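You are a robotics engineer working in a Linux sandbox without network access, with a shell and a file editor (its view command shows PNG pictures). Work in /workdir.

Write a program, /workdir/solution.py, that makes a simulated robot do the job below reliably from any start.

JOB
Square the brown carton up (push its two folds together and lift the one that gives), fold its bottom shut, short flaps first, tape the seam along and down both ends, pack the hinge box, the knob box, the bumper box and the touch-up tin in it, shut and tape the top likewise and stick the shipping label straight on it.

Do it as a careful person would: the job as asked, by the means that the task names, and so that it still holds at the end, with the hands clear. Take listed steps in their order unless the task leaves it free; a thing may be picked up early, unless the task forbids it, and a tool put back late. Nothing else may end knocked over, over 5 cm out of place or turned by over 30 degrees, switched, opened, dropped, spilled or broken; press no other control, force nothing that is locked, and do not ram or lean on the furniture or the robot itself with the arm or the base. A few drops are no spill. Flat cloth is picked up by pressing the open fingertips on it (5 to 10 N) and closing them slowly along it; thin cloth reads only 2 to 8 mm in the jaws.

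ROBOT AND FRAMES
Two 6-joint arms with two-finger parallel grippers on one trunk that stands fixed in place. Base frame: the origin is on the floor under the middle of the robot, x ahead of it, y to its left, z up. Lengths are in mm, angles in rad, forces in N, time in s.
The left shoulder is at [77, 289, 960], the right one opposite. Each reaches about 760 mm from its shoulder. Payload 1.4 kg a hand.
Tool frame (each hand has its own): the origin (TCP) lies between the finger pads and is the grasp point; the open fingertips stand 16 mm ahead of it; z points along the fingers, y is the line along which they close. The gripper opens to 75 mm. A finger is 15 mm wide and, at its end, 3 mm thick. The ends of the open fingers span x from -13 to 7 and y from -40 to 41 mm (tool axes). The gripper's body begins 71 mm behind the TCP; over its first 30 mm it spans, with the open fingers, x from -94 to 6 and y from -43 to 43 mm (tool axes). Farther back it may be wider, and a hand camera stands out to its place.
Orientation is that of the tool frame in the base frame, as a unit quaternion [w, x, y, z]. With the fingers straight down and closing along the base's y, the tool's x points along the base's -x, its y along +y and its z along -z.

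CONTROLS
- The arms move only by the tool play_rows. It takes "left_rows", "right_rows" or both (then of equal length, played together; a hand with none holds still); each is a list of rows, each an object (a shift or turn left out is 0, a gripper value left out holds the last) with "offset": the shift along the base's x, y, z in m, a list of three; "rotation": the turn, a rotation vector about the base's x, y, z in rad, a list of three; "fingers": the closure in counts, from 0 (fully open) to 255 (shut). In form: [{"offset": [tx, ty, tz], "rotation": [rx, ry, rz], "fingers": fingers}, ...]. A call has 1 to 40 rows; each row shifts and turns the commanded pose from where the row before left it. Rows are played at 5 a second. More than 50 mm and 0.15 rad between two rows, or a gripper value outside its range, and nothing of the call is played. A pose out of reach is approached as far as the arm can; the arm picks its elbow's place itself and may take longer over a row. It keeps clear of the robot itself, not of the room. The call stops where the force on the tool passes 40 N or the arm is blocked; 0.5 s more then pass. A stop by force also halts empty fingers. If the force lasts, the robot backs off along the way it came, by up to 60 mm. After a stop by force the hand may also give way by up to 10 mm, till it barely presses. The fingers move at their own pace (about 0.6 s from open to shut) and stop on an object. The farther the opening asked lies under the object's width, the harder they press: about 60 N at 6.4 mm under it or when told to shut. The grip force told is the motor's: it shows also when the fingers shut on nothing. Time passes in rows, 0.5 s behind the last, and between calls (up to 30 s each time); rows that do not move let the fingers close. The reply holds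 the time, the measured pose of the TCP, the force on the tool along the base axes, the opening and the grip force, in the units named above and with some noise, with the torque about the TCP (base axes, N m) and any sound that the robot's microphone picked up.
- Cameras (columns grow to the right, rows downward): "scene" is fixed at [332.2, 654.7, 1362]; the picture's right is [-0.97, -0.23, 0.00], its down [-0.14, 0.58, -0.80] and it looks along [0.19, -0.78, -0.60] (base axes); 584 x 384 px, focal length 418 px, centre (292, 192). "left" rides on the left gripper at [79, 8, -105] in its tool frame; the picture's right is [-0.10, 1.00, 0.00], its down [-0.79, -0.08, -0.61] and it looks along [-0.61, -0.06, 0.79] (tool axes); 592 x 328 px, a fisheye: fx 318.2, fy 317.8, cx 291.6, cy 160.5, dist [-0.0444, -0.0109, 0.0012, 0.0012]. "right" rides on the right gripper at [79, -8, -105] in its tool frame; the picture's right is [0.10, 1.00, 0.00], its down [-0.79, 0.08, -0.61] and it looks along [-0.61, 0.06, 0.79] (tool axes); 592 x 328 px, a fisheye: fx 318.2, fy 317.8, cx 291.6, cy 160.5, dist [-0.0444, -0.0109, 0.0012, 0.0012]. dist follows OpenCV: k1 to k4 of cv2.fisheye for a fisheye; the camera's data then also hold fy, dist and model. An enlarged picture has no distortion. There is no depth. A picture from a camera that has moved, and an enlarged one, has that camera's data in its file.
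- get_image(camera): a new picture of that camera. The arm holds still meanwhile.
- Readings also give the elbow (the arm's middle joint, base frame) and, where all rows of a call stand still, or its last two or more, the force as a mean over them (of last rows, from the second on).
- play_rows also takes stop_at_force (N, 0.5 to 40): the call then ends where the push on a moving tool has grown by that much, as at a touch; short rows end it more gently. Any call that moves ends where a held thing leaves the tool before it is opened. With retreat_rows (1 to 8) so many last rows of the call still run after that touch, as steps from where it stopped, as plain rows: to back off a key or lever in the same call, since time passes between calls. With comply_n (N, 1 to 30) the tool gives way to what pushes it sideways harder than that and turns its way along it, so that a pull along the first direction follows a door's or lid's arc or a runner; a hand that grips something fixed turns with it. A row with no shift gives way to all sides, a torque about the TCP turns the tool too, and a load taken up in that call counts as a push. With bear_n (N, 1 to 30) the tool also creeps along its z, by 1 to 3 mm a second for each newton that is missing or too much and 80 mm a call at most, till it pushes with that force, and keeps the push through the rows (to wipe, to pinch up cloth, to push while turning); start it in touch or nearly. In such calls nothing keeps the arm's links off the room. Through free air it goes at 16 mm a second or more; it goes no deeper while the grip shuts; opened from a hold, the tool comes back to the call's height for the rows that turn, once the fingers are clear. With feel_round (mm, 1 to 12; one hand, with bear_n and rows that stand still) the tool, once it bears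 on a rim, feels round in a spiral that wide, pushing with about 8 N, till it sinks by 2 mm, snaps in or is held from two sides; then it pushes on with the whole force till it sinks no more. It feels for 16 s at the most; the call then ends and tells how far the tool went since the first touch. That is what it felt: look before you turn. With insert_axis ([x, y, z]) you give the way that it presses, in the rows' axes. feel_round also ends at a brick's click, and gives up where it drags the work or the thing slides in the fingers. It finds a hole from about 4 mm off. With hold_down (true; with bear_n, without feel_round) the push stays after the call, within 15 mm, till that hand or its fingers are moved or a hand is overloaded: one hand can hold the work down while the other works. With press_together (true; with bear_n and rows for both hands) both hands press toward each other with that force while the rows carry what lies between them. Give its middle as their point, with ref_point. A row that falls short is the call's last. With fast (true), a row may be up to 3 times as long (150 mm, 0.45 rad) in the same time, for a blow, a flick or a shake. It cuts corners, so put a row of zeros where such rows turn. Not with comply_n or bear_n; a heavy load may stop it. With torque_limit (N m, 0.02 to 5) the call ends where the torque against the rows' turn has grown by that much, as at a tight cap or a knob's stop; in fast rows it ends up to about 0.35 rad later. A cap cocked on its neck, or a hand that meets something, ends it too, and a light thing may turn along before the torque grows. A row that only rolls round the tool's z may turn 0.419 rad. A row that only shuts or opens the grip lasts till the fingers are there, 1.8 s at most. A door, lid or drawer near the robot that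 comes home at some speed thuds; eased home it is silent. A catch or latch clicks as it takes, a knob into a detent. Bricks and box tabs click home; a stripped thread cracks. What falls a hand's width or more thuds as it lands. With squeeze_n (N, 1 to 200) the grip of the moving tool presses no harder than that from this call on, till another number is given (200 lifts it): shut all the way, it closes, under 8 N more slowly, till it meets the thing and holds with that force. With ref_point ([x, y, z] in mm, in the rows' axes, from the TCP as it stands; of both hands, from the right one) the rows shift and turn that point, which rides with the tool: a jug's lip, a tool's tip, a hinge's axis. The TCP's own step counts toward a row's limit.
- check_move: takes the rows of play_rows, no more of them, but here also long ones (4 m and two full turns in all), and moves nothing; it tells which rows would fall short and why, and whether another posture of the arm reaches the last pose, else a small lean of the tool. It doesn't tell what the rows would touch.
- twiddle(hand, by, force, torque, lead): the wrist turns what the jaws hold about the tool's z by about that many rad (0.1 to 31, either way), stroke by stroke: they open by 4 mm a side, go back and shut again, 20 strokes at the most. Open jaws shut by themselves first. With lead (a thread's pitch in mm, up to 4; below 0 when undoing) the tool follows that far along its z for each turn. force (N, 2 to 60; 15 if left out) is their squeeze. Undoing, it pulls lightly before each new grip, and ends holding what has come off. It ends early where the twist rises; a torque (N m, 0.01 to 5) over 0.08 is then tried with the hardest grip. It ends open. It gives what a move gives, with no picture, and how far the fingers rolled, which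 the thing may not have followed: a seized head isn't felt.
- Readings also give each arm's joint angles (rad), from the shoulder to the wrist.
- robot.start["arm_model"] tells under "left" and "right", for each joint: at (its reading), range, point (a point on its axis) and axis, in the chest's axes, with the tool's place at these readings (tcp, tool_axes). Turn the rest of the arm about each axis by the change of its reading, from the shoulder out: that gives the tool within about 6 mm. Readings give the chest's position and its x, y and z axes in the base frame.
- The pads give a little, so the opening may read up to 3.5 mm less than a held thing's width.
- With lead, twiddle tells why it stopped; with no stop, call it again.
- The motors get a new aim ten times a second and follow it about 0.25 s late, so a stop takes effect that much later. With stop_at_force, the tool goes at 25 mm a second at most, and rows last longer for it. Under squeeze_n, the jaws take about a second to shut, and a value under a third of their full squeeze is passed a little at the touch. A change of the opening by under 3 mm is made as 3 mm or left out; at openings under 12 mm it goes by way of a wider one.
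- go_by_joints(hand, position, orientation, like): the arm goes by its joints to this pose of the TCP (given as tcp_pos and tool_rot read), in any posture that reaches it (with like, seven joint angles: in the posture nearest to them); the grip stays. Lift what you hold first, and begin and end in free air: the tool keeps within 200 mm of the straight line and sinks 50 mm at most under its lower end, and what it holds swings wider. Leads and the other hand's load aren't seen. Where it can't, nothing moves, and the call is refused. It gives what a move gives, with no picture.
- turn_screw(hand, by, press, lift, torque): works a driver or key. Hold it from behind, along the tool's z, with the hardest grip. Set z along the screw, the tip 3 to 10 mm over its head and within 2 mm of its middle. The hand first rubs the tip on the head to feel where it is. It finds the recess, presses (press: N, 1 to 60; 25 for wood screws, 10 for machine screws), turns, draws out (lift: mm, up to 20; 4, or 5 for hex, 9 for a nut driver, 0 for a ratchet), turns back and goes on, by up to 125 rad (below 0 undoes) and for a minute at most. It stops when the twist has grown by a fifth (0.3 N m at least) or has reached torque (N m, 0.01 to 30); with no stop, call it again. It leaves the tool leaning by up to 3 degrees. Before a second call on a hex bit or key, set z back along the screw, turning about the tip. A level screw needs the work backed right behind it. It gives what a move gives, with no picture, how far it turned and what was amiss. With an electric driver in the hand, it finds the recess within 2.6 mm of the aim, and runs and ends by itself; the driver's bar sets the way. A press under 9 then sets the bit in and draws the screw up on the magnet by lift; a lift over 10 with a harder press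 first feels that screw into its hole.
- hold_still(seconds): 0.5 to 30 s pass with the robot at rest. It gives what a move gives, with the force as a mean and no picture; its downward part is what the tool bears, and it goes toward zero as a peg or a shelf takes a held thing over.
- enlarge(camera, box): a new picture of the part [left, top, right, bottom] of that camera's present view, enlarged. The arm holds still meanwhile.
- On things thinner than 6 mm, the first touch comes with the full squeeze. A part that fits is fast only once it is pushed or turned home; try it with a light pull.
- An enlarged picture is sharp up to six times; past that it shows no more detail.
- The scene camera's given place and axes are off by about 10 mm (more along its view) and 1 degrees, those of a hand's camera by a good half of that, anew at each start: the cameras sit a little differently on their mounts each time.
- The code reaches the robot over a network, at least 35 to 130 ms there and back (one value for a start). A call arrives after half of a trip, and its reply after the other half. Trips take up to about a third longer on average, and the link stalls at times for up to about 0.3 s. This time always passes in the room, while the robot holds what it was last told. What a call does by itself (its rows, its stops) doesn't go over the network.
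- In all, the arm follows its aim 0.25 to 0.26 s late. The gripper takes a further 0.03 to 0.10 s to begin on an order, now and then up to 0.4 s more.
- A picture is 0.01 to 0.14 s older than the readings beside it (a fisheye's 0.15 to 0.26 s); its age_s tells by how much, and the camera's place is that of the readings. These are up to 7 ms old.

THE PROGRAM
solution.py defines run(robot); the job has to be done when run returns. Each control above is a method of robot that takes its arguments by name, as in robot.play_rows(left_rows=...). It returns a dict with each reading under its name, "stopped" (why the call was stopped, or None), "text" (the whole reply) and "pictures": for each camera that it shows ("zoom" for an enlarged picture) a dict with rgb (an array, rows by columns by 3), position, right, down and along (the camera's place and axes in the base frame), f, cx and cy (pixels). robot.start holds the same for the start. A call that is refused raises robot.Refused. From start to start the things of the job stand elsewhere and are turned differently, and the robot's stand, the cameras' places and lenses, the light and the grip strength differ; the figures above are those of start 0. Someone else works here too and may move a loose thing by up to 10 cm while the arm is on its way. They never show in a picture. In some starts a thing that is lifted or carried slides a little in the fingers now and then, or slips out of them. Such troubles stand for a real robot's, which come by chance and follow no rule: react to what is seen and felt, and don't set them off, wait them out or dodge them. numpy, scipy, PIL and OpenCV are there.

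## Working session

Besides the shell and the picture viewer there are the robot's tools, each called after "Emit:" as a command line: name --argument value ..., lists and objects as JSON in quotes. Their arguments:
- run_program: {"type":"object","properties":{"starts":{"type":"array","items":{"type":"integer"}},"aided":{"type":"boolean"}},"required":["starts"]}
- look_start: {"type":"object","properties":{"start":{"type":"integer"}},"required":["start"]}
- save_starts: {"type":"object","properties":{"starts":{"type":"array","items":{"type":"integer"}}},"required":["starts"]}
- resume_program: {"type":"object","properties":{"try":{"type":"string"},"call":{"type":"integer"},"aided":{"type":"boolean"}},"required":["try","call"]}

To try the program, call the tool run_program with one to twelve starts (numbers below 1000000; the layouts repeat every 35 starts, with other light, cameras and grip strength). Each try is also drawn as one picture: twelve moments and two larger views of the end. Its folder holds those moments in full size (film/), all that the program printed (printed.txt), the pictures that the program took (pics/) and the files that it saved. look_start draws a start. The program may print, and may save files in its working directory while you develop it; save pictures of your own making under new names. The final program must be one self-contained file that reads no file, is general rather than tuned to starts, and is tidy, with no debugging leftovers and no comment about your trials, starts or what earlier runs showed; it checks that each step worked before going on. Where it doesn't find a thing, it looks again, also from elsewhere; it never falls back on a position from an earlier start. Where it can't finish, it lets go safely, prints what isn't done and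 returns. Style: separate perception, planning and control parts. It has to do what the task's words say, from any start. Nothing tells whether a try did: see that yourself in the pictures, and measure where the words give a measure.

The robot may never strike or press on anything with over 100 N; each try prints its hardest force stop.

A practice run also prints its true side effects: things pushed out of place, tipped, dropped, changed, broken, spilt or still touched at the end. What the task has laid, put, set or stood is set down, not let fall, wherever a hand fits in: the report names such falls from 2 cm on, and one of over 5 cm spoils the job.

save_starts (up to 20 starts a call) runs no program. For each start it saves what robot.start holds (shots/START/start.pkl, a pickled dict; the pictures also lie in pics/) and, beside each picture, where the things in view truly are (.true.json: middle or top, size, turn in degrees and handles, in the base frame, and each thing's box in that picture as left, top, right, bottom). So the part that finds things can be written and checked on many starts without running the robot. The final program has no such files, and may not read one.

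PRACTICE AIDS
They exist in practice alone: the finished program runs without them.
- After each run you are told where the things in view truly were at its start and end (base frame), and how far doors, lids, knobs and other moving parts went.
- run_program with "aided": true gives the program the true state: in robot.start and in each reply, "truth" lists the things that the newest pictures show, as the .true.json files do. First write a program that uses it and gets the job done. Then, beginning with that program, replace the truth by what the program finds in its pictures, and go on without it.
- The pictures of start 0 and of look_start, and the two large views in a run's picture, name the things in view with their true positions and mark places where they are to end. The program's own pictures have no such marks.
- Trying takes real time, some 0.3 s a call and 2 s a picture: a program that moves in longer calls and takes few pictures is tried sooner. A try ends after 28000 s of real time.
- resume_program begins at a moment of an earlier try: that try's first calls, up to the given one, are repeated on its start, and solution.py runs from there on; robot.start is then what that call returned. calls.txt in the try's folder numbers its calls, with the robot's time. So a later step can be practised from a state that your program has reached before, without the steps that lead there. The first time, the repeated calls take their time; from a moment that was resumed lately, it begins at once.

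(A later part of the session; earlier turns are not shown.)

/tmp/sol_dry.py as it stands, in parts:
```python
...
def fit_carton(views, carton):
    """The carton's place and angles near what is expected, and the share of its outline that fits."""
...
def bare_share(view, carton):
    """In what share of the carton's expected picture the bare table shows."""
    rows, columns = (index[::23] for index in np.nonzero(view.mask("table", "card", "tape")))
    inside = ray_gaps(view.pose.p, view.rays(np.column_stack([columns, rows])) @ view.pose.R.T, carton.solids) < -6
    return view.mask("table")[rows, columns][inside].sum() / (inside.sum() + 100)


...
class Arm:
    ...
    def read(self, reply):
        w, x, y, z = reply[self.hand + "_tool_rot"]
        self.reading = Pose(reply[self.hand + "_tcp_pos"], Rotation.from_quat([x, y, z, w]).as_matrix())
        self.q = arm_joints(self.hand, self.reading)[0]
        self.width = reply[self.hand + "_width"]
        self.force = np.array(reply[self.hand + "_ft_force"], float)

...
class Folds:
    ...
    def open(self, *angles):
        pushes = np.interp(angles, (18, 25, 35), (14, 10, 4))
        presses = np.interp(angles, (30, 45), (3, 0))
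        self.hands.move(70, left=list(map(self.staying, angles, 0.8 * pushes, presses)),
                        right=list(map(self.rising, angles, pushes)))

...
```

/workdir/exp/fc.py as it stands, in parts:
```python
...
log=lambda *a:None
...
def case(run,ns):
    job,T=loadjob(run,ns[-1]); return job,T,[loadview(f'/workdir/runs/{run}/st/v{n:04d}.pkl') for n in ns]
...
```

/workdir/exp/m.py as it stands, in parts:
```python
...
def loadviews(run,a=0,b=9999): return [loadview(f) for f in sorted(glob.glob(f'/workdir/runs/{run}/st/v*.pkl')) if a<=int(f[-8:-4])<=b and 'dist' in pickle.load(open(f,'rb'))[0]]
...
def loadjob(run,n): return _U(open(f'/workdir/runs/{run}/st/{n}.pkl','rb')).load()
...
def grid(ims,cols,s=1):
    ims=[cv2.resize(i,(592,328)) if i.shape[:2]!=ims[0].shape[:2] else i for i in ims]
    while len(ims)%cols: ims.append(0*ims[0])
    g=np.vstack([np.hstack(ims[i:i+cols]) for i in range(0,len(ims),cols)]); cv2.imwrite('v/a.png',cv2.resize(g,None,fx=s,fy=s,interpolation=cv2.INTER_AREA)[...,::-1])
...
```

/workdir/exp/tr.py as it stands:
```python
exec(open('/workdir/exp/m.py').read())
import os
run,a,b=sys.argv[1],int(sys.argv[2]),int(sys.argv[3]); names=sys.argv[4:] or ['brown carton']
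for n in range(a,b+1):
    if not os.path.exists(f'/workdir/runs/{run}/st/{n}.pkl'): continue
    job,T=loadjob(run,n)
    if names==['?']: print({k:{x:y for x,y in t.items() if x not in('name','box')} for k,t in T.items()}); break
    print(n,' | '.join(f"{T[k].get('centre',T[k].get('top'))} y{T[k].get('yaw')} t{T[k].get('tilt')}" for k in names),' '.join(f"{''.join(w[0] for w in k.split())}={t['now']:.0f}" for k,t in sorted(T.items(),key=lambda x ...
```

```bash
cd /workdir; ls runs/074_start96/st | grep '^v' | tr '\n' ' ' | cut -c1-900; cat > /tmp/a.py <<'E'
exec(open('/workdir/exp/m.py').read())
vs=loadviews('074_start96',338,348)+loadviews('074_start96',495,512)
print([v.n for v in vs])
grid([v.rgb for v in vs[:4]],2,1.0)
E
python3 /tmp/a.py; python3 exp/tr.py 074_start96 346 346
```

```text
v0004.pkl v0007.pkl v0010.pkl v0013.pkl v0016.pkl v0019.pkl v0022.pkl v0025.pkl v0028.pkl v0031.pkl v0034.pkl v0037.pkl v0040.pkl v0043.pkl v0046.pkl v0049.pkl v0052.pkl v0055.pkl v0058.pkl v0061.pkl v0064.pkl v0067.pkl v0070.pkl v0073.pkl v0096.pkl v0099.pkl v0111.pkl v0115.pkl v0117.pkl v0122.pkl v0125.pkl v0129.pkl v0151.pkl v0155.pkl v0157.pkl v0182.pkl v0185.pkl v0189.pkl v0191.pkl v0201.pkl v0204.pkl v0208.pkl v0210.pkl v0219.pkl v0222.pkl v0226.pkl v0228.pkl v0236.pkl v0239.pkl v0243.pkl v0245.pkl v0254.pkl v0257.pkl v0261.pkl v0263.pkl v0272.pkl v0275.pkl v0280.pkl v0288.pkl v0291.pkl v0294.pkl v0303.pkl v0345.pkl v0348.pkl v0355.pkl v0358.pkl v0363.pkl v0369.pkl v0372.pkl v0375.pkl v0387.pkl v0390.pkl v0394.pkl v0396.pkl v0405.pkl v0408.pkl v0413.pkl v0420.pkl v0423.pkl v0426.pkl v0438.pkl v0441.pkl v0446.pkl v0453.pkl v0456.pkl v0459.pkl v0465.pkl v0507.pkl v0510.pkl v0515.pkl 
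[345, 348, 507, 510]
346 [348.0, 122.0, 876.0] y-152.0 t90 bbf=90 fbf=90 lbf=92 rbf=99 btf=1 ftf=1 ltf=0 rtf=-0 bw=92 lw=88 rw=88
```

View /workdir/v/a.png

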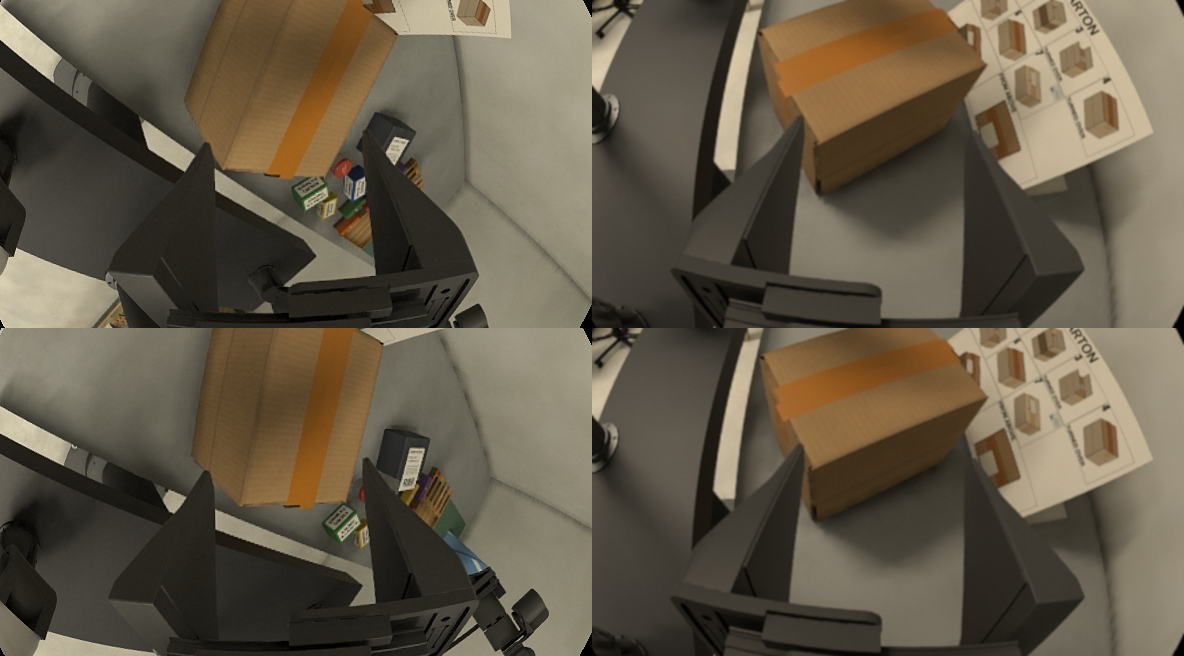

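```bash
cd /workdir; grep -n '^def \|^class ' src/35_find.py src/30_see.py; sed -n '/^def fit_carton/,/^def [a-eg-z]/p' src/35_find.py; sed -n '/^def bare_share/,/^def [a-z]/p' src/35_find.py; sed -n '/^class Carton/,$p' src/20_things.py; cat exp/fc.py
```

```text
src/35_find.py:9:def from_above(view, image, height):
src/35_find.py:15:def steepness(view, height):
src/35_find.py:20:def within(pose, distance):
src/35_find.py:24:def table_map(views, look, height):
src/35_find.py:33:def best_place(votes, look, yaws, allowed=True):
src/35_find.py:48:def match(views, look, solids, guess, spread, reach=15):
src/35_find.py:56:def refine(views, look, pose):
src/35_find.py:62:def locate(views, look, allowed=True):
src/35_find.py:78:def clear_of(boxes):
src/35_find.py:84:def light_steps(views):
src/35_find.py:94:def find_table(steps):
src/35_find.py:101:def find_leaflet(steps, edge):
src/35_find.py:108:def find_clutter(views, edge, known):
src/35_find.py:120:def carton_shifts(views, carton):
src/35_find.py:130:def fit_carton(views, carton):
src/35_find.py:147:def evenness(views, carton):
src/35_find.py:156:def roll_shift(before, after):
src/35_find.py:162:def bare_share(view, carton):
src/35_find.py:169:def shows_inside(view, look, carton):
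src/35_find.py:176:def guess_flat_carton(views):
src/35_find.py:197:def finger_corners(views):
src/35_find.py:212:def calibrate(views, place):
src/30_see.py:13:class View:
src/30_see.py:117:def sampled(image, pixels):
src/30_see.py:122:def ray_gaps(origins, directions, solids):
src/30_see.py:135:def fit(residuals, guess, spread, scales=(12, 8, 5, 3, 2, 1.5, 1.5), start=None):
def fit_carton(views, carton):
    """The carton's place and angles near what is expected, and the share of its outline that fits."""
    def shaped(x):
        return Carton(carton.nudged(*x[:3]).pose, carton.corner + x[3], carton.lower, carton.upper + x[4:])

    flat = carton.corner < 10
    spread = np.r_[15, 15, 5, 0.1 if flat or carton.lower.any() else 5, [0.1 if flat else 10] * 4]
    fits = [match(views, LOOKS["carton"], lambda x: shaped(x).solids, np.r_[shift, np.zeros(5)], spread)
            for shift in carton_shifts(views, carton)]
    numbers, doubt, share = max(fits, key=lambda found: found[2])
    log("   FC", numbers, doubt, [round(f[2], 2) for f in fits], shaped(numbers).corner, shaped(numbers).upper)
    found = shaped(numbers)
    lying, hollow = abs(found.pose.R[2, 2]) < 0.5, evenness(views, found) < 0.4
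    odd = found.corner > 80 and (hollow if lying else not hollow and found.upper.max() < 25)
    return found, share * (doubt[:2].max() < 3) - 0.25 * odd


def evenness(views, carton):
def bare_share(view, carton):
    """In what share of the carton's expected picture the bare table shows."""
    rows, columns = (index[::23] for index in np.nonzero(view.mask("table", "card", "tape")))
    inside = ray_gaps(view.pose.p, view.rays(np.column_stack([columns, rows])) @ view.pose.R.T, carton.solids) < -6
    return view.mask("table")[rows, columns][inside].sum() / (inside.sum() + 100)


def shows_inside(view, look, carton):
class Carton:
    """The carton's pose and the angles (degrees) of its corners and of the flaps at its lower and upper end."""

    def __init__(self, pose, corner=90.0, lower=(0, 0, 0, 0), upper=(0, 0, 0, 0)):
        self.pose, self.corner, self.lower, self.upper = pose, corner, vec(*lower), vec(*upper)

    def panels(self):
        return carton_panels(self.pose, self.corner, self.lower, self.upper)

    def solids(self):
        return np.array([block(*panel) for panel in self.panels])

    @property
    def hull(self):
        """The box round the whole carton."""
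        solids = self.moved(Pose()).solids
        spans = np.abs(solids[:, 1:]).sum(1)
        low, high = (solids[:, 0] - spans).min(0), (solids[:, 0] + spans).max(0)
        return self.pose @ Pose((low + high) / 2), high - low

    def moved(self, pose):
        return Carton(pose, self.corner, self.lower, self.upper)

    def nudged(self, x, y, yaw):
        return self.moved(Pose(self.pose.p + (x, y, 0), rz(yaw) @ self.pose.R))

    def righted(self):
        """The same carton; if it stands on its head, with its frame turned over."""
        if self.pose.R[2, 2] > -0.5:
            return self
        order = [NEAR, LEFT, FAR, RIGHT]
        return Carton(self.pose @ Pose(R=rx(180)), 180 - self.corner, self.upper[order], self.lower[order])

    def folded(self, angles):
        return Carton(self.pose, self.corner, self.lower, [angles.get(k, self.upper[k]) for k in range(4)])

    def on_flap(self, flap, radius, along):
        """A point on an upper flap's outer face, and the way in which it folds."""
        pose = self.panels[8 + flap][0]
        return pose((along, -CARD / 2, radius - FLAP / 2)), pose.R[:, 1]

    def flap_angle(self, flap, point):
        """The angle at which an upper flap touches a point."""
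        _, inward, up = self.folded({flap: 0}).panels[8 + flap][0].inverse()(point) + EZ * FLAP / 2
        return np.degrees(np.arctan2(inward, up))


def lying_carton(x, y, yaw, corner=FLAT):
    """A carton on a long wall, whose middle is at x, y; the yaw is that of the way to the fold that lies free."""
    R = rz(yaw) @ rx(90)
    middle = vec(x, y, TABLE + CARD) + R @ vec(cosd(corner), sind(corner), 0) * WIDTH / 2
    return Carton(Pose(middle, R @ rz(180)), corner)


exec(open('/workdir/exp/m.py').read())
import os,re
log=lambda *a:None
def events(run):
    """(last view number, number of views) of each carton fit"""
    ns=sorted(int(f[-8:-4]) for f in glob.glob(f'/workdir/runs/{run}/st/v*.pkl')); out=[]; n=0; prev=''
    for l in open(f'/workdir/runs/{run}/log.txt'):
        if l[0]=='#': n=int(l.split()[0][1:])
        if ' FC ' in l and ' FC ' not in prev:
            i=next((i for i,m in enumerate(ns) if m>n),None)
            if i: out.append(ns[i-1:i+1])
        prev=l
    return out
def case(run,ns):
    job,T=loadjob(run,ns[-1]); return job,T,[loadview(f'/workdir/runs/{run}/st/v{n:04d}.pkl') for n in ns]
def draw(v,cs):
    im=v.rgb.copy(); uv=np.mgrid[:328:2,:592:2][::-1].reshape(2,-1).T
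    for c,col in zip(cs,((0,255,255),(255,0,255),(255,255,0),(0,0,255))):
        ins=(ray_gaps(v.pose.p,v.rays(uv)@v.pose.R.T,c.solids)<0).reshape(164,296).astype(np.uint8)
        cv2.drawContours(im,[2*k for k in cv2.findContours(ins,cv2.RETR_EXTERNAL,cv2.CHAIN_APPROX_NONE)[0]],-1,col,1)
    return im
if __name__=='__main__' and sys.argv[1:]:
    ims=[]
    for run,n in zip(sys.argv[1::2],sys.argv[2::2]):
        ns=min(events(run),key=lambda e:abs(e[-1]-int(n))); job,T,vs=case(run,ns)
        f=[fit_carton(vs,c) for c in [job.carton]+job.possible]; print(ns,[round(x[1],2) for x in f]); ims+=[draw(v,[x[0] for x in f]) for v in vs]
    grid(ims,2,0.8)
```

```bash
cd /workdir; cat src/30_see.py; cat exp/dev.py
```

```text
# ----------------------------------------------------------------------------
# Perception: pictures, colours and outlines
# ----------------------------------------------------------------------------

# A tint is log(red / green) and log(green / blue), taken against the table's grey, and so is the light.
# A colour is a sector of tints and a range of light: hue and its spread (degrees), then the ranges of depth and light.
COLOURS = {"card": (55, 14, 0.19, 0.62, 0, 9), "tape": (58, 14, 0.58, 9, 0, 9), "red": (10, 20, 0.45, 9, 0, 9),
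           "blue": (-125, 25, 0.17, 9, 0, 9), "green": (132, 22, 0.14, 9, 0, 9), "yellow": (78, 10, 0.28, 9, 0, 9),
           "gaudy": (0, 181, 0.35, 9, 0, 9), "plain": (0, 181, 0, 0.13, 0.62, 9), "grey": (0, 181, 0, 0.13, 0.3, 9),
           "table": (0, 181, 0, 0.13, 0.62, 1.25), "white": (0, 181, 0, 0.13, 1.3, 9), "dark": (0, 181, 0, 0.4, 0, 0.62)}


class View:
    """One picture of a hand's camera, with its lens and its place."""

    def __init__(self, picture, camera):
        self.camera, self.rgb = camera, picture["rgb"]
        self.pose = Pose(picture["position"], Rotation.from_matrix(
            np.column_stack([picture["right"], picture["down"], picture["along"]])).as_matrix())
        self.focal = vec(picture["f"], picture.get("fy", picture["f"]))
        self.centre = vec(picture["cx"], picture["cy"])
        self.angles = np.linspace(0, 1.3, 400)
        self.radii = self.angles * np.polyval([*picture["dist"][::-1], 1], self.angles ** 2)
        self.colour = cv2.GaussianBlur(self.rgb.astype(np.float32), (0, 0), 0.7) + 4
        tint, green = -np.diff(np.log(self.colour), axis=2), self.colour[..., 1]
        pixels = self.project([(x, y, TABLE) for x in range(340, 700, 12) for y in range(-520, 480, 12)])
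        sample = np.column_stack([sampled(image, pixels) for image in (tint[..., 0], tint[..., 1], green)])
        grey = sample[(np.linalg.norm(sample[:, :2] - (0.02, 0.08), axis=1) < 0.19) & (np.abs(sample[:, 2] - 150) < 75)]
        grey = np.median(grey, axis=0) if len(grey) > 20 else vec(0.02, 0.1, 125)
        self.depth, self.hue = cv2.cartToPolar(tint[..., 0] - grey[0], tint[..., 1] - grey[1], angleInDegrees=True)
        self.light = green / grey[2]
        self.hidden = np.zeros(self.depth.shape, np.uint8)
        self.posture = self.width = self.blockers = None

    def project(self, points):
        local = self.pose.inverse()(np.atleast_2d(points))
        off = np.hypot(local[:, 0], local[:, 1]) + 1e-9
        radius = np.interp(np.arctan2(off, local[:, 2]), self.angles, self.radii)
        return self.centre + self.focal * local[:, :2] * (radius / off)[:, None]

    def rays(self, pixels):
        """Unit directions of pixels, in the camera's axes."""
        plane = (np.atleast_2d(pixels) - self.centre) / self.focal
        radius = np.hypot(*plane.T) + 1e-9
        angle = np.interp(radius, self.radii, self.angles)
        return np.column_stack([plane * (np.sin(angle) / radius)[:, None], np.cos(angle)])

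    def hide(self, spheres):
        """Mark what lies behind spheres as not seen."""
        local = self.pose.inverse()(spheres[:, :3])
        for pixel, point, radius in zip(self.project(spheres[:, :3]), local, spheres[:, 3]):
            if point[2] > radius:
                size = self.focal[0] * radius / np.linalg.norm(point)
                cv2.circle(self.hidden, tuple(map(int, pixel)), int(size * 1.1), 1, -1)

    def ride(self, build, margin):
        """Put a hand's picture in its place, and mark the hand and some pixels round it as not seen."""
        tool, width = build.tool(*self.posture), self.width
        self.pose = tool @ build.mount
        self.hidden[:] = 0
        self.hide(self.blockers)
        body = list(itertools.product((-94, -20), np.linspace(-60, 60, 7), (-57, -100)))
        fingers = [[(x, side * (width / 2 + y), z) for z, xs, ys in ((16, (6.5, -9), (0, 3.5)), (-30, (6.5, -55), (0, 10)),
                                                                     (-66, (6.5, -94), (0, 29))) for x in xs for y in ys]
                   for side in (-1, 1)]
        for points in fingers + [body]:
            hull = cv2.convexHull(self.project(tool(points)).astype(np.int32))
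            cv2.fillConvexPoly(self.hidden, hull, 1)
            cv2.polylines(self.hidden, [hull], True, 1, 2 * margin)

    def coloured(self, *colours):
        """Where the picture has one of the colours."""
        found = [(np.abs(wrap(self.hue - hue)) < spread) & (self.depth >= pale) & (self.depth < deep)
                 & (self.light > dark) & (self.light < light)
                 for hue, spread, pale, deep, dark, light in map(COLOURS.get, colours)]
        return np.any(found, axis=0)

    def mask(self, *colours):
        """Where one of the colours shows, but for the hands and what they hold."""
        return self.coloured(*colours) & (self.hidden == 0)

    def blots(self, colours):
        """The blots of some colours; but for those of card, they are filled out over any print."""
        if "card" in colours:
            return cv2.morphologyEx(self.mask(*colours).astype(np.uint8), cv2.MORPH_OPEN, np.ones((3, 3)))
        filled = np.zeros_like(self.hidden)
        for colour in colours:
            mask = cv2.morphologyEx(self.mask(colour).astype(np.uint8), cv2.MORPH_CLOSE, np.ones((3, 3)))
            for contour in cv2.findContours(mask, cv2.RETR_EXTERNAL, cv2.CHAIN_APPROX_NONE)[0]:
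                if len(contour) > 20:
                    cv2.fillConvexPoly(filled, cv2.convexHull(contour), 1)
        return filled

    def patch(self, colours, solids, reach):
        """The blots that lie mostly within some mm of the solids."""
        mask = self.blots(colours)
        count, labels = cv2.connectedComponents(mask)
        rows, columns = (index[::7] for index in np.nonzero(mask))
        near = ray_gaps(self.pose.p, self.rays(np.column_stack([columns, rows])) @ self.pose.R.T, solids) < reach
        return (np.bincount(labels[rows, columns], near - 0.5, count) > 0)[labels]

    def outline(self, look, solids, reach, spacing):
        """Rays, in the camera's axes, along the border of a thing where it stands clear against its backdrop."""
        soft = cv2.GaussianBlur(self.patch(look.colours, solids, reach).astype(np.float32), (0, 0), 1.5)
        contours, _ = cv2.findContours((soft > 0.5).astype(np.uint8), cv2.RETR_LIST, cv2.CHAIN_APPROX_NONE)
        points = np.vstack([c[::spacing, 0] for c in contours if len(c) > 25] + [np.zeros((0, 2))])
        outward = np.column_stack([sampled(soft, points - step) - sampled(soft, points + step) for step in np.eye(2)])
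        outward /= np.linalg.norm(outward, axis=1, keepdims=True) + 1e-9
        own, backdrop = self.mask(*look.colours), self.mask(*look.backdrop)
        clear = np.min([sampled(mask, points + k * outward) for mask, k in ((own, -1.5), (backdrop, 3.5), (backdrop, 5))], 0)
        depths = np.array([sampled(self.depth, points + k * outward) for k in range(-2, 5)])
        share = np.clip((depths[:6] - depths[6]) / np.maximum(depths[0] - depths[6], 0.01), 0, 1)
        shift = np.where(depths[0] - depths[6] > 0.14, share.sum(0) - 2.5, 0.5)
        return self.rays((points + shift[:, None] * outward)[clear > 0.5])


def sampled(image, pixels):
    """An image's values at pixels (column, row); not a number beyond its border."""
    return ndimage.map_coordinates(image, np.asarray(pixels).T[::-1], float, order=1, cval=np.nan)


def ray_gaps(origins, directions, solids):
    """By how much (mm) each ray passes outside the nearest solid; below 0 it goes through one."""
    gaps = np.full(len(directions), np.inf)
    moments = cross(directions, origins)
    for solid in solids:
        edges, count = solid[1:], len(solid) - 1
        lever = np.abs(cross(solid[0], edges) @ directions.T - edges @ moments.T)
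        bulk = np.abs(cross(edges[:, None], edges).reshape(-1, 3) @ directions.T).reshape(count, count, -1).sum(1)
        scale = np.sqrt(np.maximum((edges ** 2).sum(1)[:, None] - (edges @ directions.T) ** 2, 1e-9))
        gaps = np.minimum(gaps, ((lever - bulk) / scale).max(0))
    return gaps


def fit(residuals, guess, spread, scales=(12, 8, 5, 3, 2, 1.5, 1.5), start=None):
    """Robust least squares near a guess, ever stricter; gives the estimate and its uncertainty."""
    guess, spread = np.array(guess, float), np.array(spread, float)
    x = np.zeros(len(guess)) if start is None else (start - guess) / spread
    for scale in scales:
        errors = residuals(guess + x * spread)
        slopes = np.array([residuals(guess + (x + step) * spread) - errors for step in np.eye(len(x)) / 100]) * 100
        weighted = slopes / (1 + (errors / scale) ** 2) ** 2 / (scale + 1) ** 2
        information = weighted @ slopes.T + np.eye(len(x))
        x = x - np.linalg.solve(information, weighted @ errors + x)
    return guess + x * spread, spread * np.sqrt(np.diag(np.linalg.inv(information)))




# ---- development harness
import pickle, time, json, os, traceback
np.set_printoptions(linewidth=250,suppress=True,precision=1)
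DRY=False; CAP=[1100]
STEPS=sum(STAGES.values(),[])
class Proxy:
    def __init__(s,robot,n0=0): s._r=robot; s.n=s.n0=n0; s.start=robot.start; s.Refused=robot.Refused; s.last=robot.start; s.T={}; s._t(robot.start)
    def _t(s,r):
        s.now={t['name'].replace('brown carton ',''):t for t in r.get('truth',[])}; s.T.update(s.now)
    def __getattr__(s,k):
        f=getattr(s._r,k)
        def g(**kw):
            assert s.n-s.n0<CAP[0],'too many calls'
            r=f(**kw); s.n+=1; s._t(r)
            if 'time_s' in r: s.last=r
            if r['stopped']: log('  STOP',s.n,r['stopped'],[(a.command.p,r.get(h+'_tcp_pos')) for h,a in _S['job'].hands.arms.items()])
            for l in r['text'].split('\n'):
                if l and k=='play_rows' and not l.startswith(('time_s','left_','right_','chest','left joints','right joints','stops so','stopped')): log('  TEXT',s.n,l)
            if k!='play_rows' and r.get('pictures'): s.pic=r['pictures']
            return r
        return g
_lf=[]; _S={}
def log(*a):
    if not _lf: _lf.append(open('log.txt','w'))
    print(' '.join(map(str,a)).replace('np.float64','').replace('array',''),file=_lf[0],flush=True)
def abbr(n): return ''.join(w[0] for w in n.split()).upper()
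def tline(T):
    c=T.get('brown carton')
    return ' '.join(f"{abbr(n)}={t['now']:.0f}" for n,t in sorted(T.items(),key=lambda x:x[0].split()[::-1]) if 'now' in t)+(f" C={c['centre']} yaw {c['yaw']} tilt {c['tilt']}" if c else '')
def probe(tag=''): log(f"  T#{_S['robot'].n}",tag,tline(_S['robot'].now))
TL=probe
class _P(pickle.Pickler):
    def persistent_id(s,o): return 'robot' if type(o) is Proxy else None
class _U(pickle.Unpickler):
    def persistent_load(s,i): return _S['robot']
    def find_class(s,m,n): return globals()[n] if n in globals() and not m.startswith(('numpy','scipy')) else super().find_class(m,n)
def save(tag=None):
    r=_S['robot']
    if not DRY:
        with open(f'st/{r.n}.pkl','wb') as f: _P(f).dump((_S['job'],r.T))
    if tag: log(f"== {tag} at call {r.n} t{r.last['time_s']} cpu {time.process_time():.0f} real {time.time()-_S['t0']:.0f}")
_play=Hands.play
def play(self,aims,options):
    ok=_play(self,aims,options); r=self.robot
    for h in aims:
        a=self[h]; log(f"#{r.n} t{r.last['time_s']} {h[0]} aim",a.aim.pose(a.contact),'err',a.pose(a.contact)-a.aim.pose(a.contact),np.degrees(turn_vector(a.pose.R@a.aim.pose.R.T)),'P',a.push,'w',a.width,'g',round(a.command.gap(a.reading)[0]))
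    save(); return ok
Hands.play=play
_look=Job.look
def look(self,*a,**k):
    if DRY: return None
    v=_look(self,*a,**k); r=self.robot; p=dict(r.pic[v.camera]); p['rgb']=cv2.imencode('.png',p['rgb'])[1]
    pickle.dump((p,v.camera,v.pose.p,v.pose.R,v.posture,cv2.imencode('.png',v.hidden)[1],r.now),open(f'st/v{r.n:04d}.pkl','wb')); v.n=r.n; save(); return v
Job.look=look
def snap(cam='scene',tag=''):
    robot=_S['robot']; r=robot.get_image(camera=cam)
    cv2.imwrite(f'st/{robot.n:04d}_{cam}_{tag}.jpg',r['pictures'][cam]['rgb'][...,::-1]); return robot.now
def setup(robot):
    import sys,types
    if __name__ not in sys.modules or not hasattr(sys.modules[__name__],'Arm'):
        m=sys.modules.setdefault(__name__,types.ModuleType(__name__)); m.__dict__.update({k:v for k,v in globals().items() if isinstance(v,type)})
    os.makedirs('st',exist_ok=True); _S['t0']=time.time()
    robot=_S['robot']=Proxy(robot,RESUME[1] if RESUME else 0); job=Job(robot); job.step=0
    if RESUME:
        n=RESUME[1]
        while not os.path.exists(f'/workdir/runs/{RESUME[0]}/st/{n}.pkl'): n-=1; assert n>0
        old,T=_U(open(f'/workdir/runs/{RESUME[0]}/st/{n}.pkl','rb')).load(); robot.T={**T,**robot.T}
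        for o,w in [(old,job),(old.hands,job.hands)]+[(old.hands[h],job.hands[h]) for h in SIDE]:
            for k,v in w.__dict__.items(): o.__dict__.setdefault(k,v)
        job=old
    _S['job']=job
    return robot,job
def steps(job,until=99):
    while job.step<min(until,len(STEPS)):
        step,*a=STEPS[job.step]
        if not attempt(job,step,*a): log('GAVE UP'); let_go(job); return
        job.step+=1; probe(); save(f'{job.step} {step.__name__} {a or ""}')
def run(robot):
    robot,job=setup(robot)
    try: main(robot,job,job.hands)
    except Exception: log('ERROR',traceback.format_exc()[-900:]); DRY and print(traceback.format_exc()[-700:])
```

```bash
cd /workdir; cat > /tmp/b.py <<'E'
import sys
part=int(sys.argv[1]); sys.argv=sys.argv[:1]
exec(open('/workdir/exp/fc.py').read())
runs=sorted(d for d in os.listdir('runs') if d.startswith('074'))[part::2]
for run in runs:
    ns=sorted(int(f[-8:-4]) for f in glob.glob(f'/workdir/runs/{run}/st/v*.pkl')); n=0; groups=[]; prev=''
    for l in open(f'/workdir/runs/{run}/log.txt'):
        if l[0]=='#': n=int(l.split()[0][1:])
        if ' FC ' in l:
            if ' FC ' not in prev: groups.append((n,[]))
            g=re.findall(r'\[([^\]]*)\]',l)
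            groups[-1][1].append((max(float(x) for x in re.findall(r'[\d.]+',g[2])),np.array(g[3].split(),float),float(l.split(']')[-3].split()[0]) if 0 else 0))
        prev=l
    for n,g in groups:
        if len(g)<2: continue
        o=sorted(g,key=lambda x:-x[0])
        rivals=[x for x in o[1:] if x[0]>o[0][0]-0.08 and np.abs(x[1]-o[0][1]).max()>15]
        if not rivals: continue
        i=next(i for i,m in enumerate(ns) if m>n)
        job,T,vs=case(run,ns[i-1:i+1])
        f=[fit_carton(vs,c) for c in [job.carton]+job.possible]
        print(run[-3:],n,job.step,' | '.join(f"{s:.2f} b{max(bare_share(v,c) for v in vs):.2f} {c.upper.round().astype(int).tolist()}".replace(', ',',') for c,s in f),flush=True)
E
export OMP_NUM_THREADS=1 OPENBLAS_NUM_THREADS=1; time (timeout 280 python3 /tmp/b.py 0 > /tmp/b0.txt & timeout 280 python3 /tmp/b.py 1 > /tmp/b1.txt; wait); cat /tmp/b0.txt /tmp/b1.txt
```

```text
101 292 7 0.89 b0.00 [1,93,1,94] | 0.89 b0.00 [1,94,1,94] | 0.86 b0.01 [1,94,1,1] | 0.89 b0.00 [1,0,1,94]
101 330 8 0.86 b0.00 [55,91,49,94]
101 422 9 0.93 b0.00 [92,91,92,90]
101 670 18 0.78 b0.01 [3,89,0,94] | 0.78 b0.01 [3,94,0,95] | 0.80 b0.02 [3,94,0,5] | 0.78 b0.01 [3,2,0,95]
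101 725 19 0.89 b0.00 [51,93,54,94]
101 817 20 0.94 b0.00 [92,91,91,90]
t71 256 7 0.94 b0.00 [1,94,1,93] | 0.94 b0.00 [1,94,1,95] | 0.93 b0.04 [0,94,1,2] | 0.94 b0.00 [1,-1,1,95]
t71 293 8 0.93 b0.00 [51,95,50,93]
t71 380 9 0.93 b0.00 [92,89,91,90]
t71 680 18 0.84 b0.02 [3,94,1,95] | 0.84 b0.02 [3,94,1,95] | 0.85 b0.03 [3,94,1,3] | 0.84 b0.02 [3,-2,1,95]
t71 717 19 0.94 b0.00 [53,97,54,95]
t71 806 20 0.93 b0.00 [92,90,90,90]
t85 238 7 0.80 b0.00 [0,94,1,94] | 0.80 b0.00 [0,94,1,94] | 0.79 b0.05 [-1,94,2,0] | 0.80 b0.00 [0,0,1,94]
t85 276 8 0.88 b0.00 [55,96,49,94]
t85 365 9 0.93 b0.00 [91,90,91,90]
t85 616 18 0.82 b0.01 [2,94,0,93] | 0.82 b0.01 [2,94,0,94] | 0.82 b0.01 [2,94,0,7] | 0.82 b0.01 [2,1,0,94]
t85 651 19 0.92 b0.00 [52,93,54,93]
t85 741 20 0.92 b0.00 [88,90,91,90]
t91 367 7 0.90 b0.00 [2,90,0,94] | 0.90 b0.00 [2,94,0,95] | 0.90 b0.01 [2,94,0,0] | 0.90 b0.00 [2,0,0,95]
t91 403 8 0.83 b0.00 [55,91,53,94]
t91 498 9 0.76 b0.00 [94,91,90,90]
t91 757 18 0.83 b0.02 [1,93,0,96] | 0.83 b0.02 [1,94,0,96] | 0.83 b0.02 [1,94,0,5] | 0.83 b0.02 [1,0,0,96]
t91 879 20 0.91 b0.00 [93,92,91,90]
t95 311 7 0.84 b0.00 [-1,94,1,94] | 0.84 b0.00 [-1,94,1,94] | 0.81 b0.05 [0,94,1,-4] | 0.84 b0.00 [-1,0,1,94]
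t95 347 8 0.89 b0.00 [55,94,51,94]
t95 563 9 0.74 b0.00 [90,90,89,90]
t95 848 18 0.62 b0.01 [3,94,-1,95] | 0.62 b0.01 [3,94,-1,94] | 0.63 b0.01 [3,94,-1,-26] | 0.62 b0.01 [3,-2,-1,96]
t95 884 19 0.72 b0.00 [53,97,53,95]
t95 974 20 0.88 b0.00 [89,91,92,90]
t98 257 7 0.81 b0.00 [2,99,-4,100] | 0.81 b0.00 [2,99,-4,100] | 0.81 b0.03 [2,99,-4,6] | 0.82 b0.00 [2,4,-4,99]
t98 431 9 0.77 b0.00 [93,91,90,90]
t98 683 18 0.84 b0.02 [4,96,-2,92] | 0.84 b0.02 [4,96,-2,93] | 0.82 b0.03 [4,95,-2,-8] | 0.77 b0.12 [4,-1,-2,93]
t98 719 19 0.80 b0.00 [54,99,54,92]
t98 850 20 0.79 b0.00 [93,92,90,90]
t70 275 7 0.93 b0.00 [1,93,-1,92] | 0.93 b0.00 [1,94,-1,94] | 0.93 b0.00 [1,94,-1,2] | 0.93 b0.00 [0,1,-1,94]
t70 311 8 0.94 b0.00 [54,92,48,92]
t70 400 9 0.94 b0.00 [91,91,91,90]
t70 476 13 0.92 b0.00 [1,-3,0,0]
t70 709 18 0.87 b0.02 [2,94,0,94] | 0.87 b0.02 [2,94,0,94] | 0.87 b0.03 [2,94,0,7] | 0.87 b0.02 [2,-1,0,94]
t70 830 20 0.93 b0.00 [90,90,89,90]
t72 253 7 0.91 b0.00 [2,93,0,92] | 0.91 b0.00 [2,94,0,94] | 0.91 b0.03 [2,94,0,1] | 0.90 b0.00 [2,-2,0,94]
t72 409 9 0.89 b0.00 [93,91,90,90]
t72 651 18 0.80 b0.02 [3,92,-2,91] | 0.80 b0.02 [3,94,-2,94] | 0.77 b0.02 [3,94,-2,-8] | 0.80 b0.02 [3,2,-2,94]
t72 779 20 0.92 b0.00 [94,91,91,90]
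t88 308 7 0.87 b0.00 [3,94,-1,93] | 0.87 b0.00 [3,94,-1,93] | 0.83 b0.01 [3,94,-1,-1] | 0.87 b0.00 [3,0,-1,93]
t88 345 8 0.87 b0.00 [55,96,50,93]
t88 438 9 0.89 b0.00 [91,91,90,90]
t88 687 18 0.82 b0.02 [3,94,-1,90] | 0.82 b0.02 [3,94,-1,93] | 0.79 b0.03 [3,94,-1,-11] | 0.82 b0.02 [3,2,-1,93]
t88 854 19 0.68 b0.00 [76,97,90,90] | 0.85 b0.00 [58,97,53,90] | 0.74 b0.00 [58,97,90,90] | 0.81 b0.00 [80,97,53,90]
t88 926 20 0.89 b0.00 [94,91,89,90]
t94 303 7 0.92 b0.00 [1,93,0,94] | 0.92 b0.00 [1,95,0,94] | 0.92 b0.01 [1,95,0,0] | 0.92 b0.00 [1,-4,-1,94]
t94 340 8 0.90 b0.00 [53,93,52,94]
t94 431 9 0.93 b0.00 [92,91,93,90]
t94 671 18 0.80 b0.02 [3,99,-1,97] | 0.80 b0.02 [3,99,-1,97] | 0.79 b0.03 [3,98,-1,3] | 0.80 b0.02 [3,2,-1,97]
t94 796 20 0.85 b0.00 [90,91,88,90]
t96 220 7 0.82 b0.00 [0,88,-1,94] | 0.82 b0.00 [0,94,-1,94] | 0.82 b0.00 [0,94,-1,6] | 0.83 b0.00 [0,-2,-1,94]
t96 346 8 0.76 b0.00 [92,89,89,94] | 0.76 b0.01 [54,89,51,94] | 0.82 b0.00 [54,89,90,94] | 0.70 b0.01 [91,89,53,94]
t96 508 9 0.77 b0.00 [93,90,89,90]
t96 585 13 0.81 b0.00 [1,0,1,0]
t96 770 18 0.69 b0.01 [4,91,-2,94] | 0.69 b0.01 [4,94,-2,96] | 0.71 b0.08 [4,92,-2,-22] | 0.65 b0.12 [4,1,-3,95]
t96 895 20 0.85 b0.00 [93,91,91,90]
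t99 326 7 0.84 b0.06 [2,0,0,-1] | 0.83 b0.00 [2,96,0,95] | 0.82 b0.05 [2,95,0,-1] | 0.83 b0.04 [2,0,0,95]
t99 343 7 0.84 b0.00 [0,95,0,94] | 0.84 b0.00 [0,95,0,94] | 0.85 b0.00 [1,95,0,0] | 0.85 b0.01 [1,-1,0,94]
t99 380 8 0.85 b0.00 [51,95,51,94]
t99 468 8 0.82 b0.00 [91,95,91,94] | 0.72 b0.01 [51,95,53,94] | 0.79 b0.01 [51,95,91,94] | 0.75 b0.01 [91,95,53,94]
t99 968 18 0.83 b0.01 [2,95,-1,91] | 0.83 b0.01 [2,95,-1,95] | 0.82 b0.04 [2,96,-1,8] | 0.79 b0.13 [2,3,1,95]
t99 1093 20 0.94 b0.00 [93,90,91,90]
real	1m5.005s
user	1m57.679s
sys	0m0.519s
```

```bash
cd /workdir; W=150 ./lg 074_start99 222 232 '^#|TEXT'; python3 exp/tr.py 074_start99 213 213;  python3 exp/tr.py 074_start99 234 234; W=150 ./lg 074_start99 254 258 '^#|TEXT'; W=150 ./lg 074_start99 286 289 '^#|TEXT'; python3 - <<'E'
exec(open('/workdir/exp/m.py').read())
import os
for r in sorted(d for d in os.listdir('runs') if d.startswith('074')):
    job,T=loadjob(r,70); print(r[-3:],{k:v.round() for k,v in job.places.items()},job.fixed[0][0].p.round())
E
sed -n '/^def work_places/,/^def [a-v]/p' src/47_planplaces.py
```

```text
#222 t396.6 l aim [428.3 113.4 853.7] err [-1.8 0.6 -4.2] [0.1 0.8 0.3] P [0.6 -0.6 0.7] w 53.8 g 19
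#223 t397.6 l aim [428.3 113.4 853.7] err [0.3 -0.6 -2.9] [-0. 0.7 0.4] P [0.3 -0.1 0.9] w 53.8 g 17
#224 t399.3 l aim [428.3 103.4 853.7] err [2.8 2.1 -1.3] [0. -0.1 0.9] P [0.4 -7.8 0.6] w 53.8 g 17
#224 t399.3 r aim [429.1 -143.9 853.7] err [1.6 -2.8 -0.7] [-0.2 0.3 -0.7] P [-0.1 7.5 -0.1] w 0.0 g 26
#225 t405.2 l aim [436.9 133.7 898.7] err [-1.6 -3.5 -4.5] [0.5 -1.4 -0.8] P [-0.3 -4.7 0.8] w 53.8 g 6
#225 t405.2 r aim [436.9 -113.7 898.7] err [-0. 15.9 4.6] [2.1 0. 0.7] P [-0.9 0.4 0.7] w 0.0 g 7
#226 t408.3 l aim [436.9 163.7 876.7] err [3. -0.1 -3.4] [0.4 -1. 0.3] P [-1.9 0.7 1.2] w 53.8 g 6
#226 t408.3 r aim [436.9 -143.7 876.7] err [2.4 1.9 -0.2] [0.2 0.7 -0.2] P [-0.4 -0.7 0.1] w 0.0 g 11
#228 t418.6 l aim [389.6 117.3 976.2] err [-3.4 0.6 -4.8] [0.2 0.7 0.2] P [0.1 -0. 0.] w 74.9 g 15
#232 t431.4 r aim [394.2 -99.4 989.4] err [-1. 0.4 -3.7] [-0.4 0.8 0.3] P [-0.3 -0.3 0.5] w 74.9 g 9
213 [438.0, -22.0, 742.0] y-89.0 t0 bbf=0 fbf=0 lbf=0 rbf=0 btf=-1 ftf=0 ltf=1 rtf=1 bw=87 lw=93 rw=93
234 [446.0, -14.0, 742.0] y-90.0 t0 bbf=0 fbf=0 lbf=0 rbf=0 btf=-1 ftf=1 ltf=1 rtf=-0 bw=87 lw=93 rw=93
#254 t478.2 l aim [436.6 121.2 853.7] err [-0.3 -1. -1.6] [0. 0.1 -0.1] P [-0.1 0.5 0.5] w 53.8 g 15
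#255 t479.3 r aim [434.9 -146.2 853.7] err [-0.9 1.5 -1.2] [-0.2 0.5 0.2] P [-0.5 -1.1 0.7] w 0.0 g 9
#256 t481.0 l aim [436.6 111.2 853.7] err [1.8 3.1 -0.4] [-0.1 0. 0.2] P [0.3 -8.1 0.4] w 53.8 g 19
#256 t481.0 r aim [435. -136.2 853.7] err [2.2 -1.5 0.] [-0.2 0.1 -0.9] P [-0.9 6.3 0.2] w 0.0 g 26
#257 t486.9 l aim [432.4 120.9 898.7] err [-1.3 -0.7 1.] [-0.1 -0.9 -0.5] P [0.5 -6.3 0.2] w 53.8 g 8
#257 t486.9 r aim [432.4 -126.5 898.7] err [4. 8.9 -0.2] [0.9 -0.5 0.5] P [-0.7 2.9 0.8] w 0.0 g 13
#258 t490.1 l aim [432.4 150.9 876.7] err [0.4 -0.4 1.9] [-0.1 -0.9 0.1] P [-1. 0.6 0.8] w 53.8 g 7
#258 t490.1 r aim [432.4 -156.5 876.7] err [3.8 0.1 -2.2] [0.4 -0.2 -0.3] P [-0.4 -0. -0.3] w 0.0 g 10
#286 t552.8 l aim [418.3 124.6 898.7] err [-0.5 0.8 -2.8] [0.7 -1.1 -0.3] P [0. -6.8 0.5] w 53.8 g 9
#286 t552.8 r aim [418.3 -122.8 898.7] err [5.5 -3.8 -11.8] [-2. -0.8 0.1] P [-0.7 6.9 1.6] w 0.0 g 23
#287 t555.9 l aim [418.3 154.6 876.7] err [1.4 -0.3 -1.5] [0.2 -0.4 0.5] P [-1.4 0.6 0.9] w 53.8 g 7
#287 t555.9 r aim [418.3 -152.8 876.7] err [4.5 0.6 -4.5] [-0.1 -0.6 -0.4] P [-0.5 -0.3 -0.1] w 0.0 g 10
#289 t565.5 l aim [371.1 108.3 976.2] err [-3.7 2. -5.4] [0.5 0.9 0.1] P [0.1 -0. 0.3] w 74.9 g 15
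101 {'flat': array([412., 170.]), 'turn': array([412.,  55.]), 'tape': array([416.,  45.]), 'pack': array([412.,  25.])} [854. 232. 850.]
t70 {'flat': array([412., 154.]), 'turn': array([412.,  39.]), 'tape': array([416.,  45.]), 'pack': array([412.,  25.])} [886.  68. 850.]
t71 {'flat': array([412., 170.]), 'turn': array([412.,  55.]), 'tape': array([416.,  45.]), 'pack': array([412.,  25.])} [846. 172. 850.]
t72 {'flat': array([412., 170.]), 'turn': array([412.,  55.]), 'tape': array([416.,  45.]), 'pack': array([412.,  25.])} [821. 140. 850.]
t85 {'flat': array([412., 170.]), 'turn': array([412.,  55.]), 'tape': array([416.,  45.]), 'pack': array([412.,  25.])} [834. 152. 850.]
t88 {'flat': array([430., 170.]), 'turn': array([430.,  55.]), 'tape': array([416.,  45.]), 'pack': array([412.,  25.])} [842. 165. 850.]
t91 {'flat': array([412., 170.]), 'turn': array([412.,  55.]), 'tape': array([416.,  45.]), 'pack': array([412.,  25.])} [870. 232. 850.]
t94 {'flat': array([418., 170.]), 'turn': array([418.,  55.]), 'tape': array([416.,  45.]), 'pack': array([412.,  25.])} [884. 287. 850.]
t95 {'flat': array([397., 170.]), 'turn': array([397.,  55.]), 'tape': array([401.,  45.]), 'pack': array([397.,  25.])} [714. 104. 850.]
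t96 {'flat': array([385., 100.]), 'turn': array([385., -15.]), 'tape': array([389.,  45.]), 'pack': array([385., -15.])} [702. 108. 850.]
t98 {'flat': array([482., 140.]), 'turn': array([482.,  25.]), 'tape': array([427.,  45.]), 'pack': array([457.,   0.])} [965. 104. 850.]
t99 {'flat': array([412., 112.]), 'turn': array([412.,  -3.]), 'tape': array([416.,  45.]), 'pack': array([412.,  -3.])} [754. -12. 850.]
def work_places(edge, gun, leaflet):
    """Where the carton is opened, turned, packed and taped, and the room that this takes on the table."""
    least = np.clip(leaflet[0] - 205, 385, 412)
    x, y = max(least, edge + 100), np.clip(gun[1] - 360 - 0.4 * max(0, edge - 290), -15, 55)
    near = max(least, edge + 75)
    places = {"flat": vec(x, y + 115), "turn": vec(x, y), "tape": vec(max(least + 4, edge + 45), 45),
              "pack": vec(near, min(y, np.interp(near, (412, 450), (25, 0))))}
    reserved = [(Pose((x, y + 30, TABLE)), (296, 430, 300)), (Pose((x + 27, y, TABLE)), (125, 556, 300))]
    return places, reserved


def gun_grip(job, poses, grips=FORWARD_GRIPS):
```

```bash
cd /workdir; cat src/40_plan.py; W=150 ./lg 074_start99 300 320 '^#|TEXT|FAIL'
```

```text
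# ----------------------------------------------------------------------------
# Planning: free ways for an arm
# ----------------------------------------------------------------------------

FIXTURES = [(Pose((650, 0, TABLE - 100)), (950, 3000, 200)), (Pose((0, 0, 775)), (240, 900, 200))]


def ease(arm, pose, other, obstacles):
    """How much room a tool pose leaves to joint limits, the other arm and obstacles: 1 is plenty, below 0 too little."""
    q, margin = arm.build.joints(pose)
    if margin < 0:
        return margin / 0.05 - 2
    spheres = arm.spheres_at(q)
    distance = cdist(spheres[:, :3], pose(arm.contact + np.outer((-0.5, 0, 0.5), arm.opening * EY))).min(1)
    far = distance > 22
    room = box_gaps(spheres[far], obstacles + FIXTURES) / np.minimum(20, distance[far] / 6)
    return min(1, margin / 0.25, arm_gap(spheres, other) / 20, body_gap(pose) / 15, room.min())


def climb(score, size, step):
    """The numbers near zero with the best score that a random search finds."""
    best = np.zeros(size)
    most = score(best)
    for stride in np.geomspace(step, step / 10, 40 * size):
        if most > 0.95:
            break
        chosen = RANDOM.random(size) < max(0.3, 2 / size)
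        trial = best * RANDOM.choice((1, 1, 0.9)) + stride * RANDOM.normal(size=size) * chosen * RANDOM.random()
        value = score(trial)
        if value > most:
            best, most = trial, value
    return best, most


def eases(hands, paths, scenes):
    """The ease of every pose in the hands' paths, which run in step through scenes of obstacles."""
    values = []
    for hand, path in paths.items():
        other = hands[OTHER[hand]]
        for index, (pose, obstacles) in enumerate(zip(path, scenes)):
            partner = paths[other.hand][index] if other.hand in paths else other.aim.pose
            values.append(ease(hands[hand], pose, other.spheres_at(other.build.joints(partner)[0]), obstacles))
    return values


def tuned(hands, paths, scenes, size):
    """The numbers near zero for which the hands' paths through the scenes leave the arms room."""
    def score(numbers):
        values = eases(hands, paths(numbers), scenes(numbers))
        return 0.7 * min(values) + 0.3 * np.mean(values) - 0.7 * numbers @ numbers

    best = climb(score, size, 0.4)[0]
    log("  LEAN", np.degrees(best), np.array(eases(hands, paths(best), scenes(best))))
    return best


def leaned(hands, paths, scenes):
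    """The hands' paths, with each tool turned about its contact as little as gives the arms room."""
    def turned(numbers):
        return {hand: [Pose(pose(hands[hand].contact), turn(rotvec) @ pose.R) @ Pose(-hands[hand].contact)
                       for pose, rotvec in zip(path, np.linspace(*ends, len(path)))]
                for (hand, path), ends in zip(paths.items(), numbers.reshape(-1, 2, 3))}

    return turned(tuned(hands, turned, lambda numbers: scenes, 6 * len(paths)))


def find_way(arm, other, obstacles, start, goal):
    """Closely spaced joint angles from start to goal that keep an arm clear of all else."""
    def room(q):
        spheres = arm.spheres_at(q)
        tool, (foot, shoulder, *_, knuckle), _ = arm_chain(arm.hand, q)
        return min(arm_gap(spheres, other), box_gaps(spheres, obstacles + FIXTURES).min(),
                   body_gap(tool) + 15, (knuckle - foot) @ unit(shoulder - foot) - 60)

    def between(a, b, step):
        return np.linspace(a, b, int(np.abs((b - a) * (1, 1, 1, 0.6, 0.5, 0.4)).max() / step) + 2)

    def free(a, b):
        return all(room(q) > min(25, *(gap + 25 * np.abs(q - end).max() for end, gap in ends))
                   for q in RANDOM.permutation(between(a, b, 0.06)))

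    ends = [(q, room(q) - 4) for q in (start, goal)]
    low, high = JOINT_RANGE[:, 0] + (0.1, 0.1, 0.5, 0.1, 0.25, 0.1), JOINT_RANGE[:, 1] - (0.1, 0.1, 0.1, 0.1, 0.25, 0.1)
    for attempt in range(600):
        scatter = RANDOM.normal(size=(2, 6)) * min(0.7, attempt / 120)
        lift = vec(0, -1, -0.3, 0.5, 0, 0) * min(0.6, attempt / 15)
        stops = np.clip(np.linspace(start, goal, 9)[[1, 7]] + lift + scatter, low, high)
        legs = [start, *stops, goal] if attempt else [start, goal]
        if all(free(a, b) for a, b in zip(legs, legs[1:])):
            return np.vstack([[start]] + [between(a, b, 0.03)[1:] for a, b in zip(legs, legs[1:])])
    raise Failure(f"there is no free way for the {arm.hand} arm")


def vantage(arm, target, offset, other, obstacles):
    """A tool pose whose camera sees a target above the fingertips, from about an offset away."""
    sight = Pose(arm.build.mount.p, ry(-22))

    def pose(spin, numbers):
        away = turn(numbers[:3]) @ offset
        return Pose(target + away, axes(-away, EY) @ rz(spin + 90 * numbers[3])) @ sight.inverse()

    def score(spin, numbers):
        return ease(arm, pose(spin, numbers), other, obstacles) - 3 * numbers[:3] @ numbers[:3]

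    found = {}
    for spin in sorted(range(-160, 200, 20), key=lambda spin: abs(spin) / 1000 - score(spin, np.zeros(4)))[:5]:
        numbers, most = climb(functools.partial(score, spin), 4, 0.5)
        found[most] = pose(spin, numbers)
        if most > 0.2:
            break
    return found[max(found)]


#302 t594.9 l aim [359.5 141.6 973.8] err [-2.9 0.3 -3.2] [0. 0.9 0.3] P [0.3 -0.3 -0.] w 0.0 g 10
#303 t596.0 l aim [359.5 141.6 973.8] err [-0.2 -0.1 -1.] [-0.2 0.5 0.1] P [0.4 -0.2 0.2] w 0.0 g 5
#304 t601.3 l aim [361.6 98.6 874.7] err [-1.3 0.3 -0.8] [0.1 0.3 0.1] P [0.2 3.1 -1.2] w 0.0 g 21
#304 t601.3 r aim [364.1 -99.5 874.7] err [1. -0.9 -1.1] [-0.3 0.4 -0.4] P [-0.1 -3.2 -2.4] w 0.0 g 22
 TEXT 306 left hand out of reach, approached as far as the arm can: row 2 (row 2: the arm would meet the other arm; short by 9.0 mm and 0.035 rad)
FAIL an arm was held up on its way 8 ['fold_flaps', 'fold_short_flaps', 'fold_pair', 'move']
 TEXT 309 left hand out of reach, approached as far as the arm can: row 2 (row 2: the arm would meet the other arm; short by 8.0 mm and 0.035 rad)
FAIL an arm was held up on its way 7 ['let_go', 'back_off', 'move', 'play']
 TEXT 311 left hand out of reach, approached as far as the arm can: row 2 (row 2: the arm would meet the other arm; short by 11.0 mm and 0.052 rad)
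FAIL an arm was held up on its way 7 ['let_go', 'back_off', 'move', 'play']
#313 t619.0 l aim [342.2 72.3 949.] err [-1.6 0.7 -2.9] [0.4 0.5 -0.5] P [0.1 -0.1 0.3] w 0.0 g 17
#314 t621.1 r aim [370.4 -76.5 932.7] err [-1.8 0.4 -2.8] [-0.2 0.3 -0.2] P [-0.1 -0.2 -0.] w 0.0 g 4
#315 t624.0 r aim [304.5 -316.9 1032.9] err [-1.5 -0.4 -1.6] [-0.1 0.5 -0.5] P [0.2 0.1 -0.2] w 75.1 g 1
#318 t627.2 r aim [304.5 -316.9 1032.9] err [0.2 0.7 0.2] [0.1 -0. -0.] P [0.1 -0.1 -0.7] w 75.1 g 8
#319 t630.9 l aim [201.8 496. 1035.6] err [-0.9 -3. -2.1] [-0.5 0.4 0.4] P [0. 0.3 0.2] w 75.1 g 3
```

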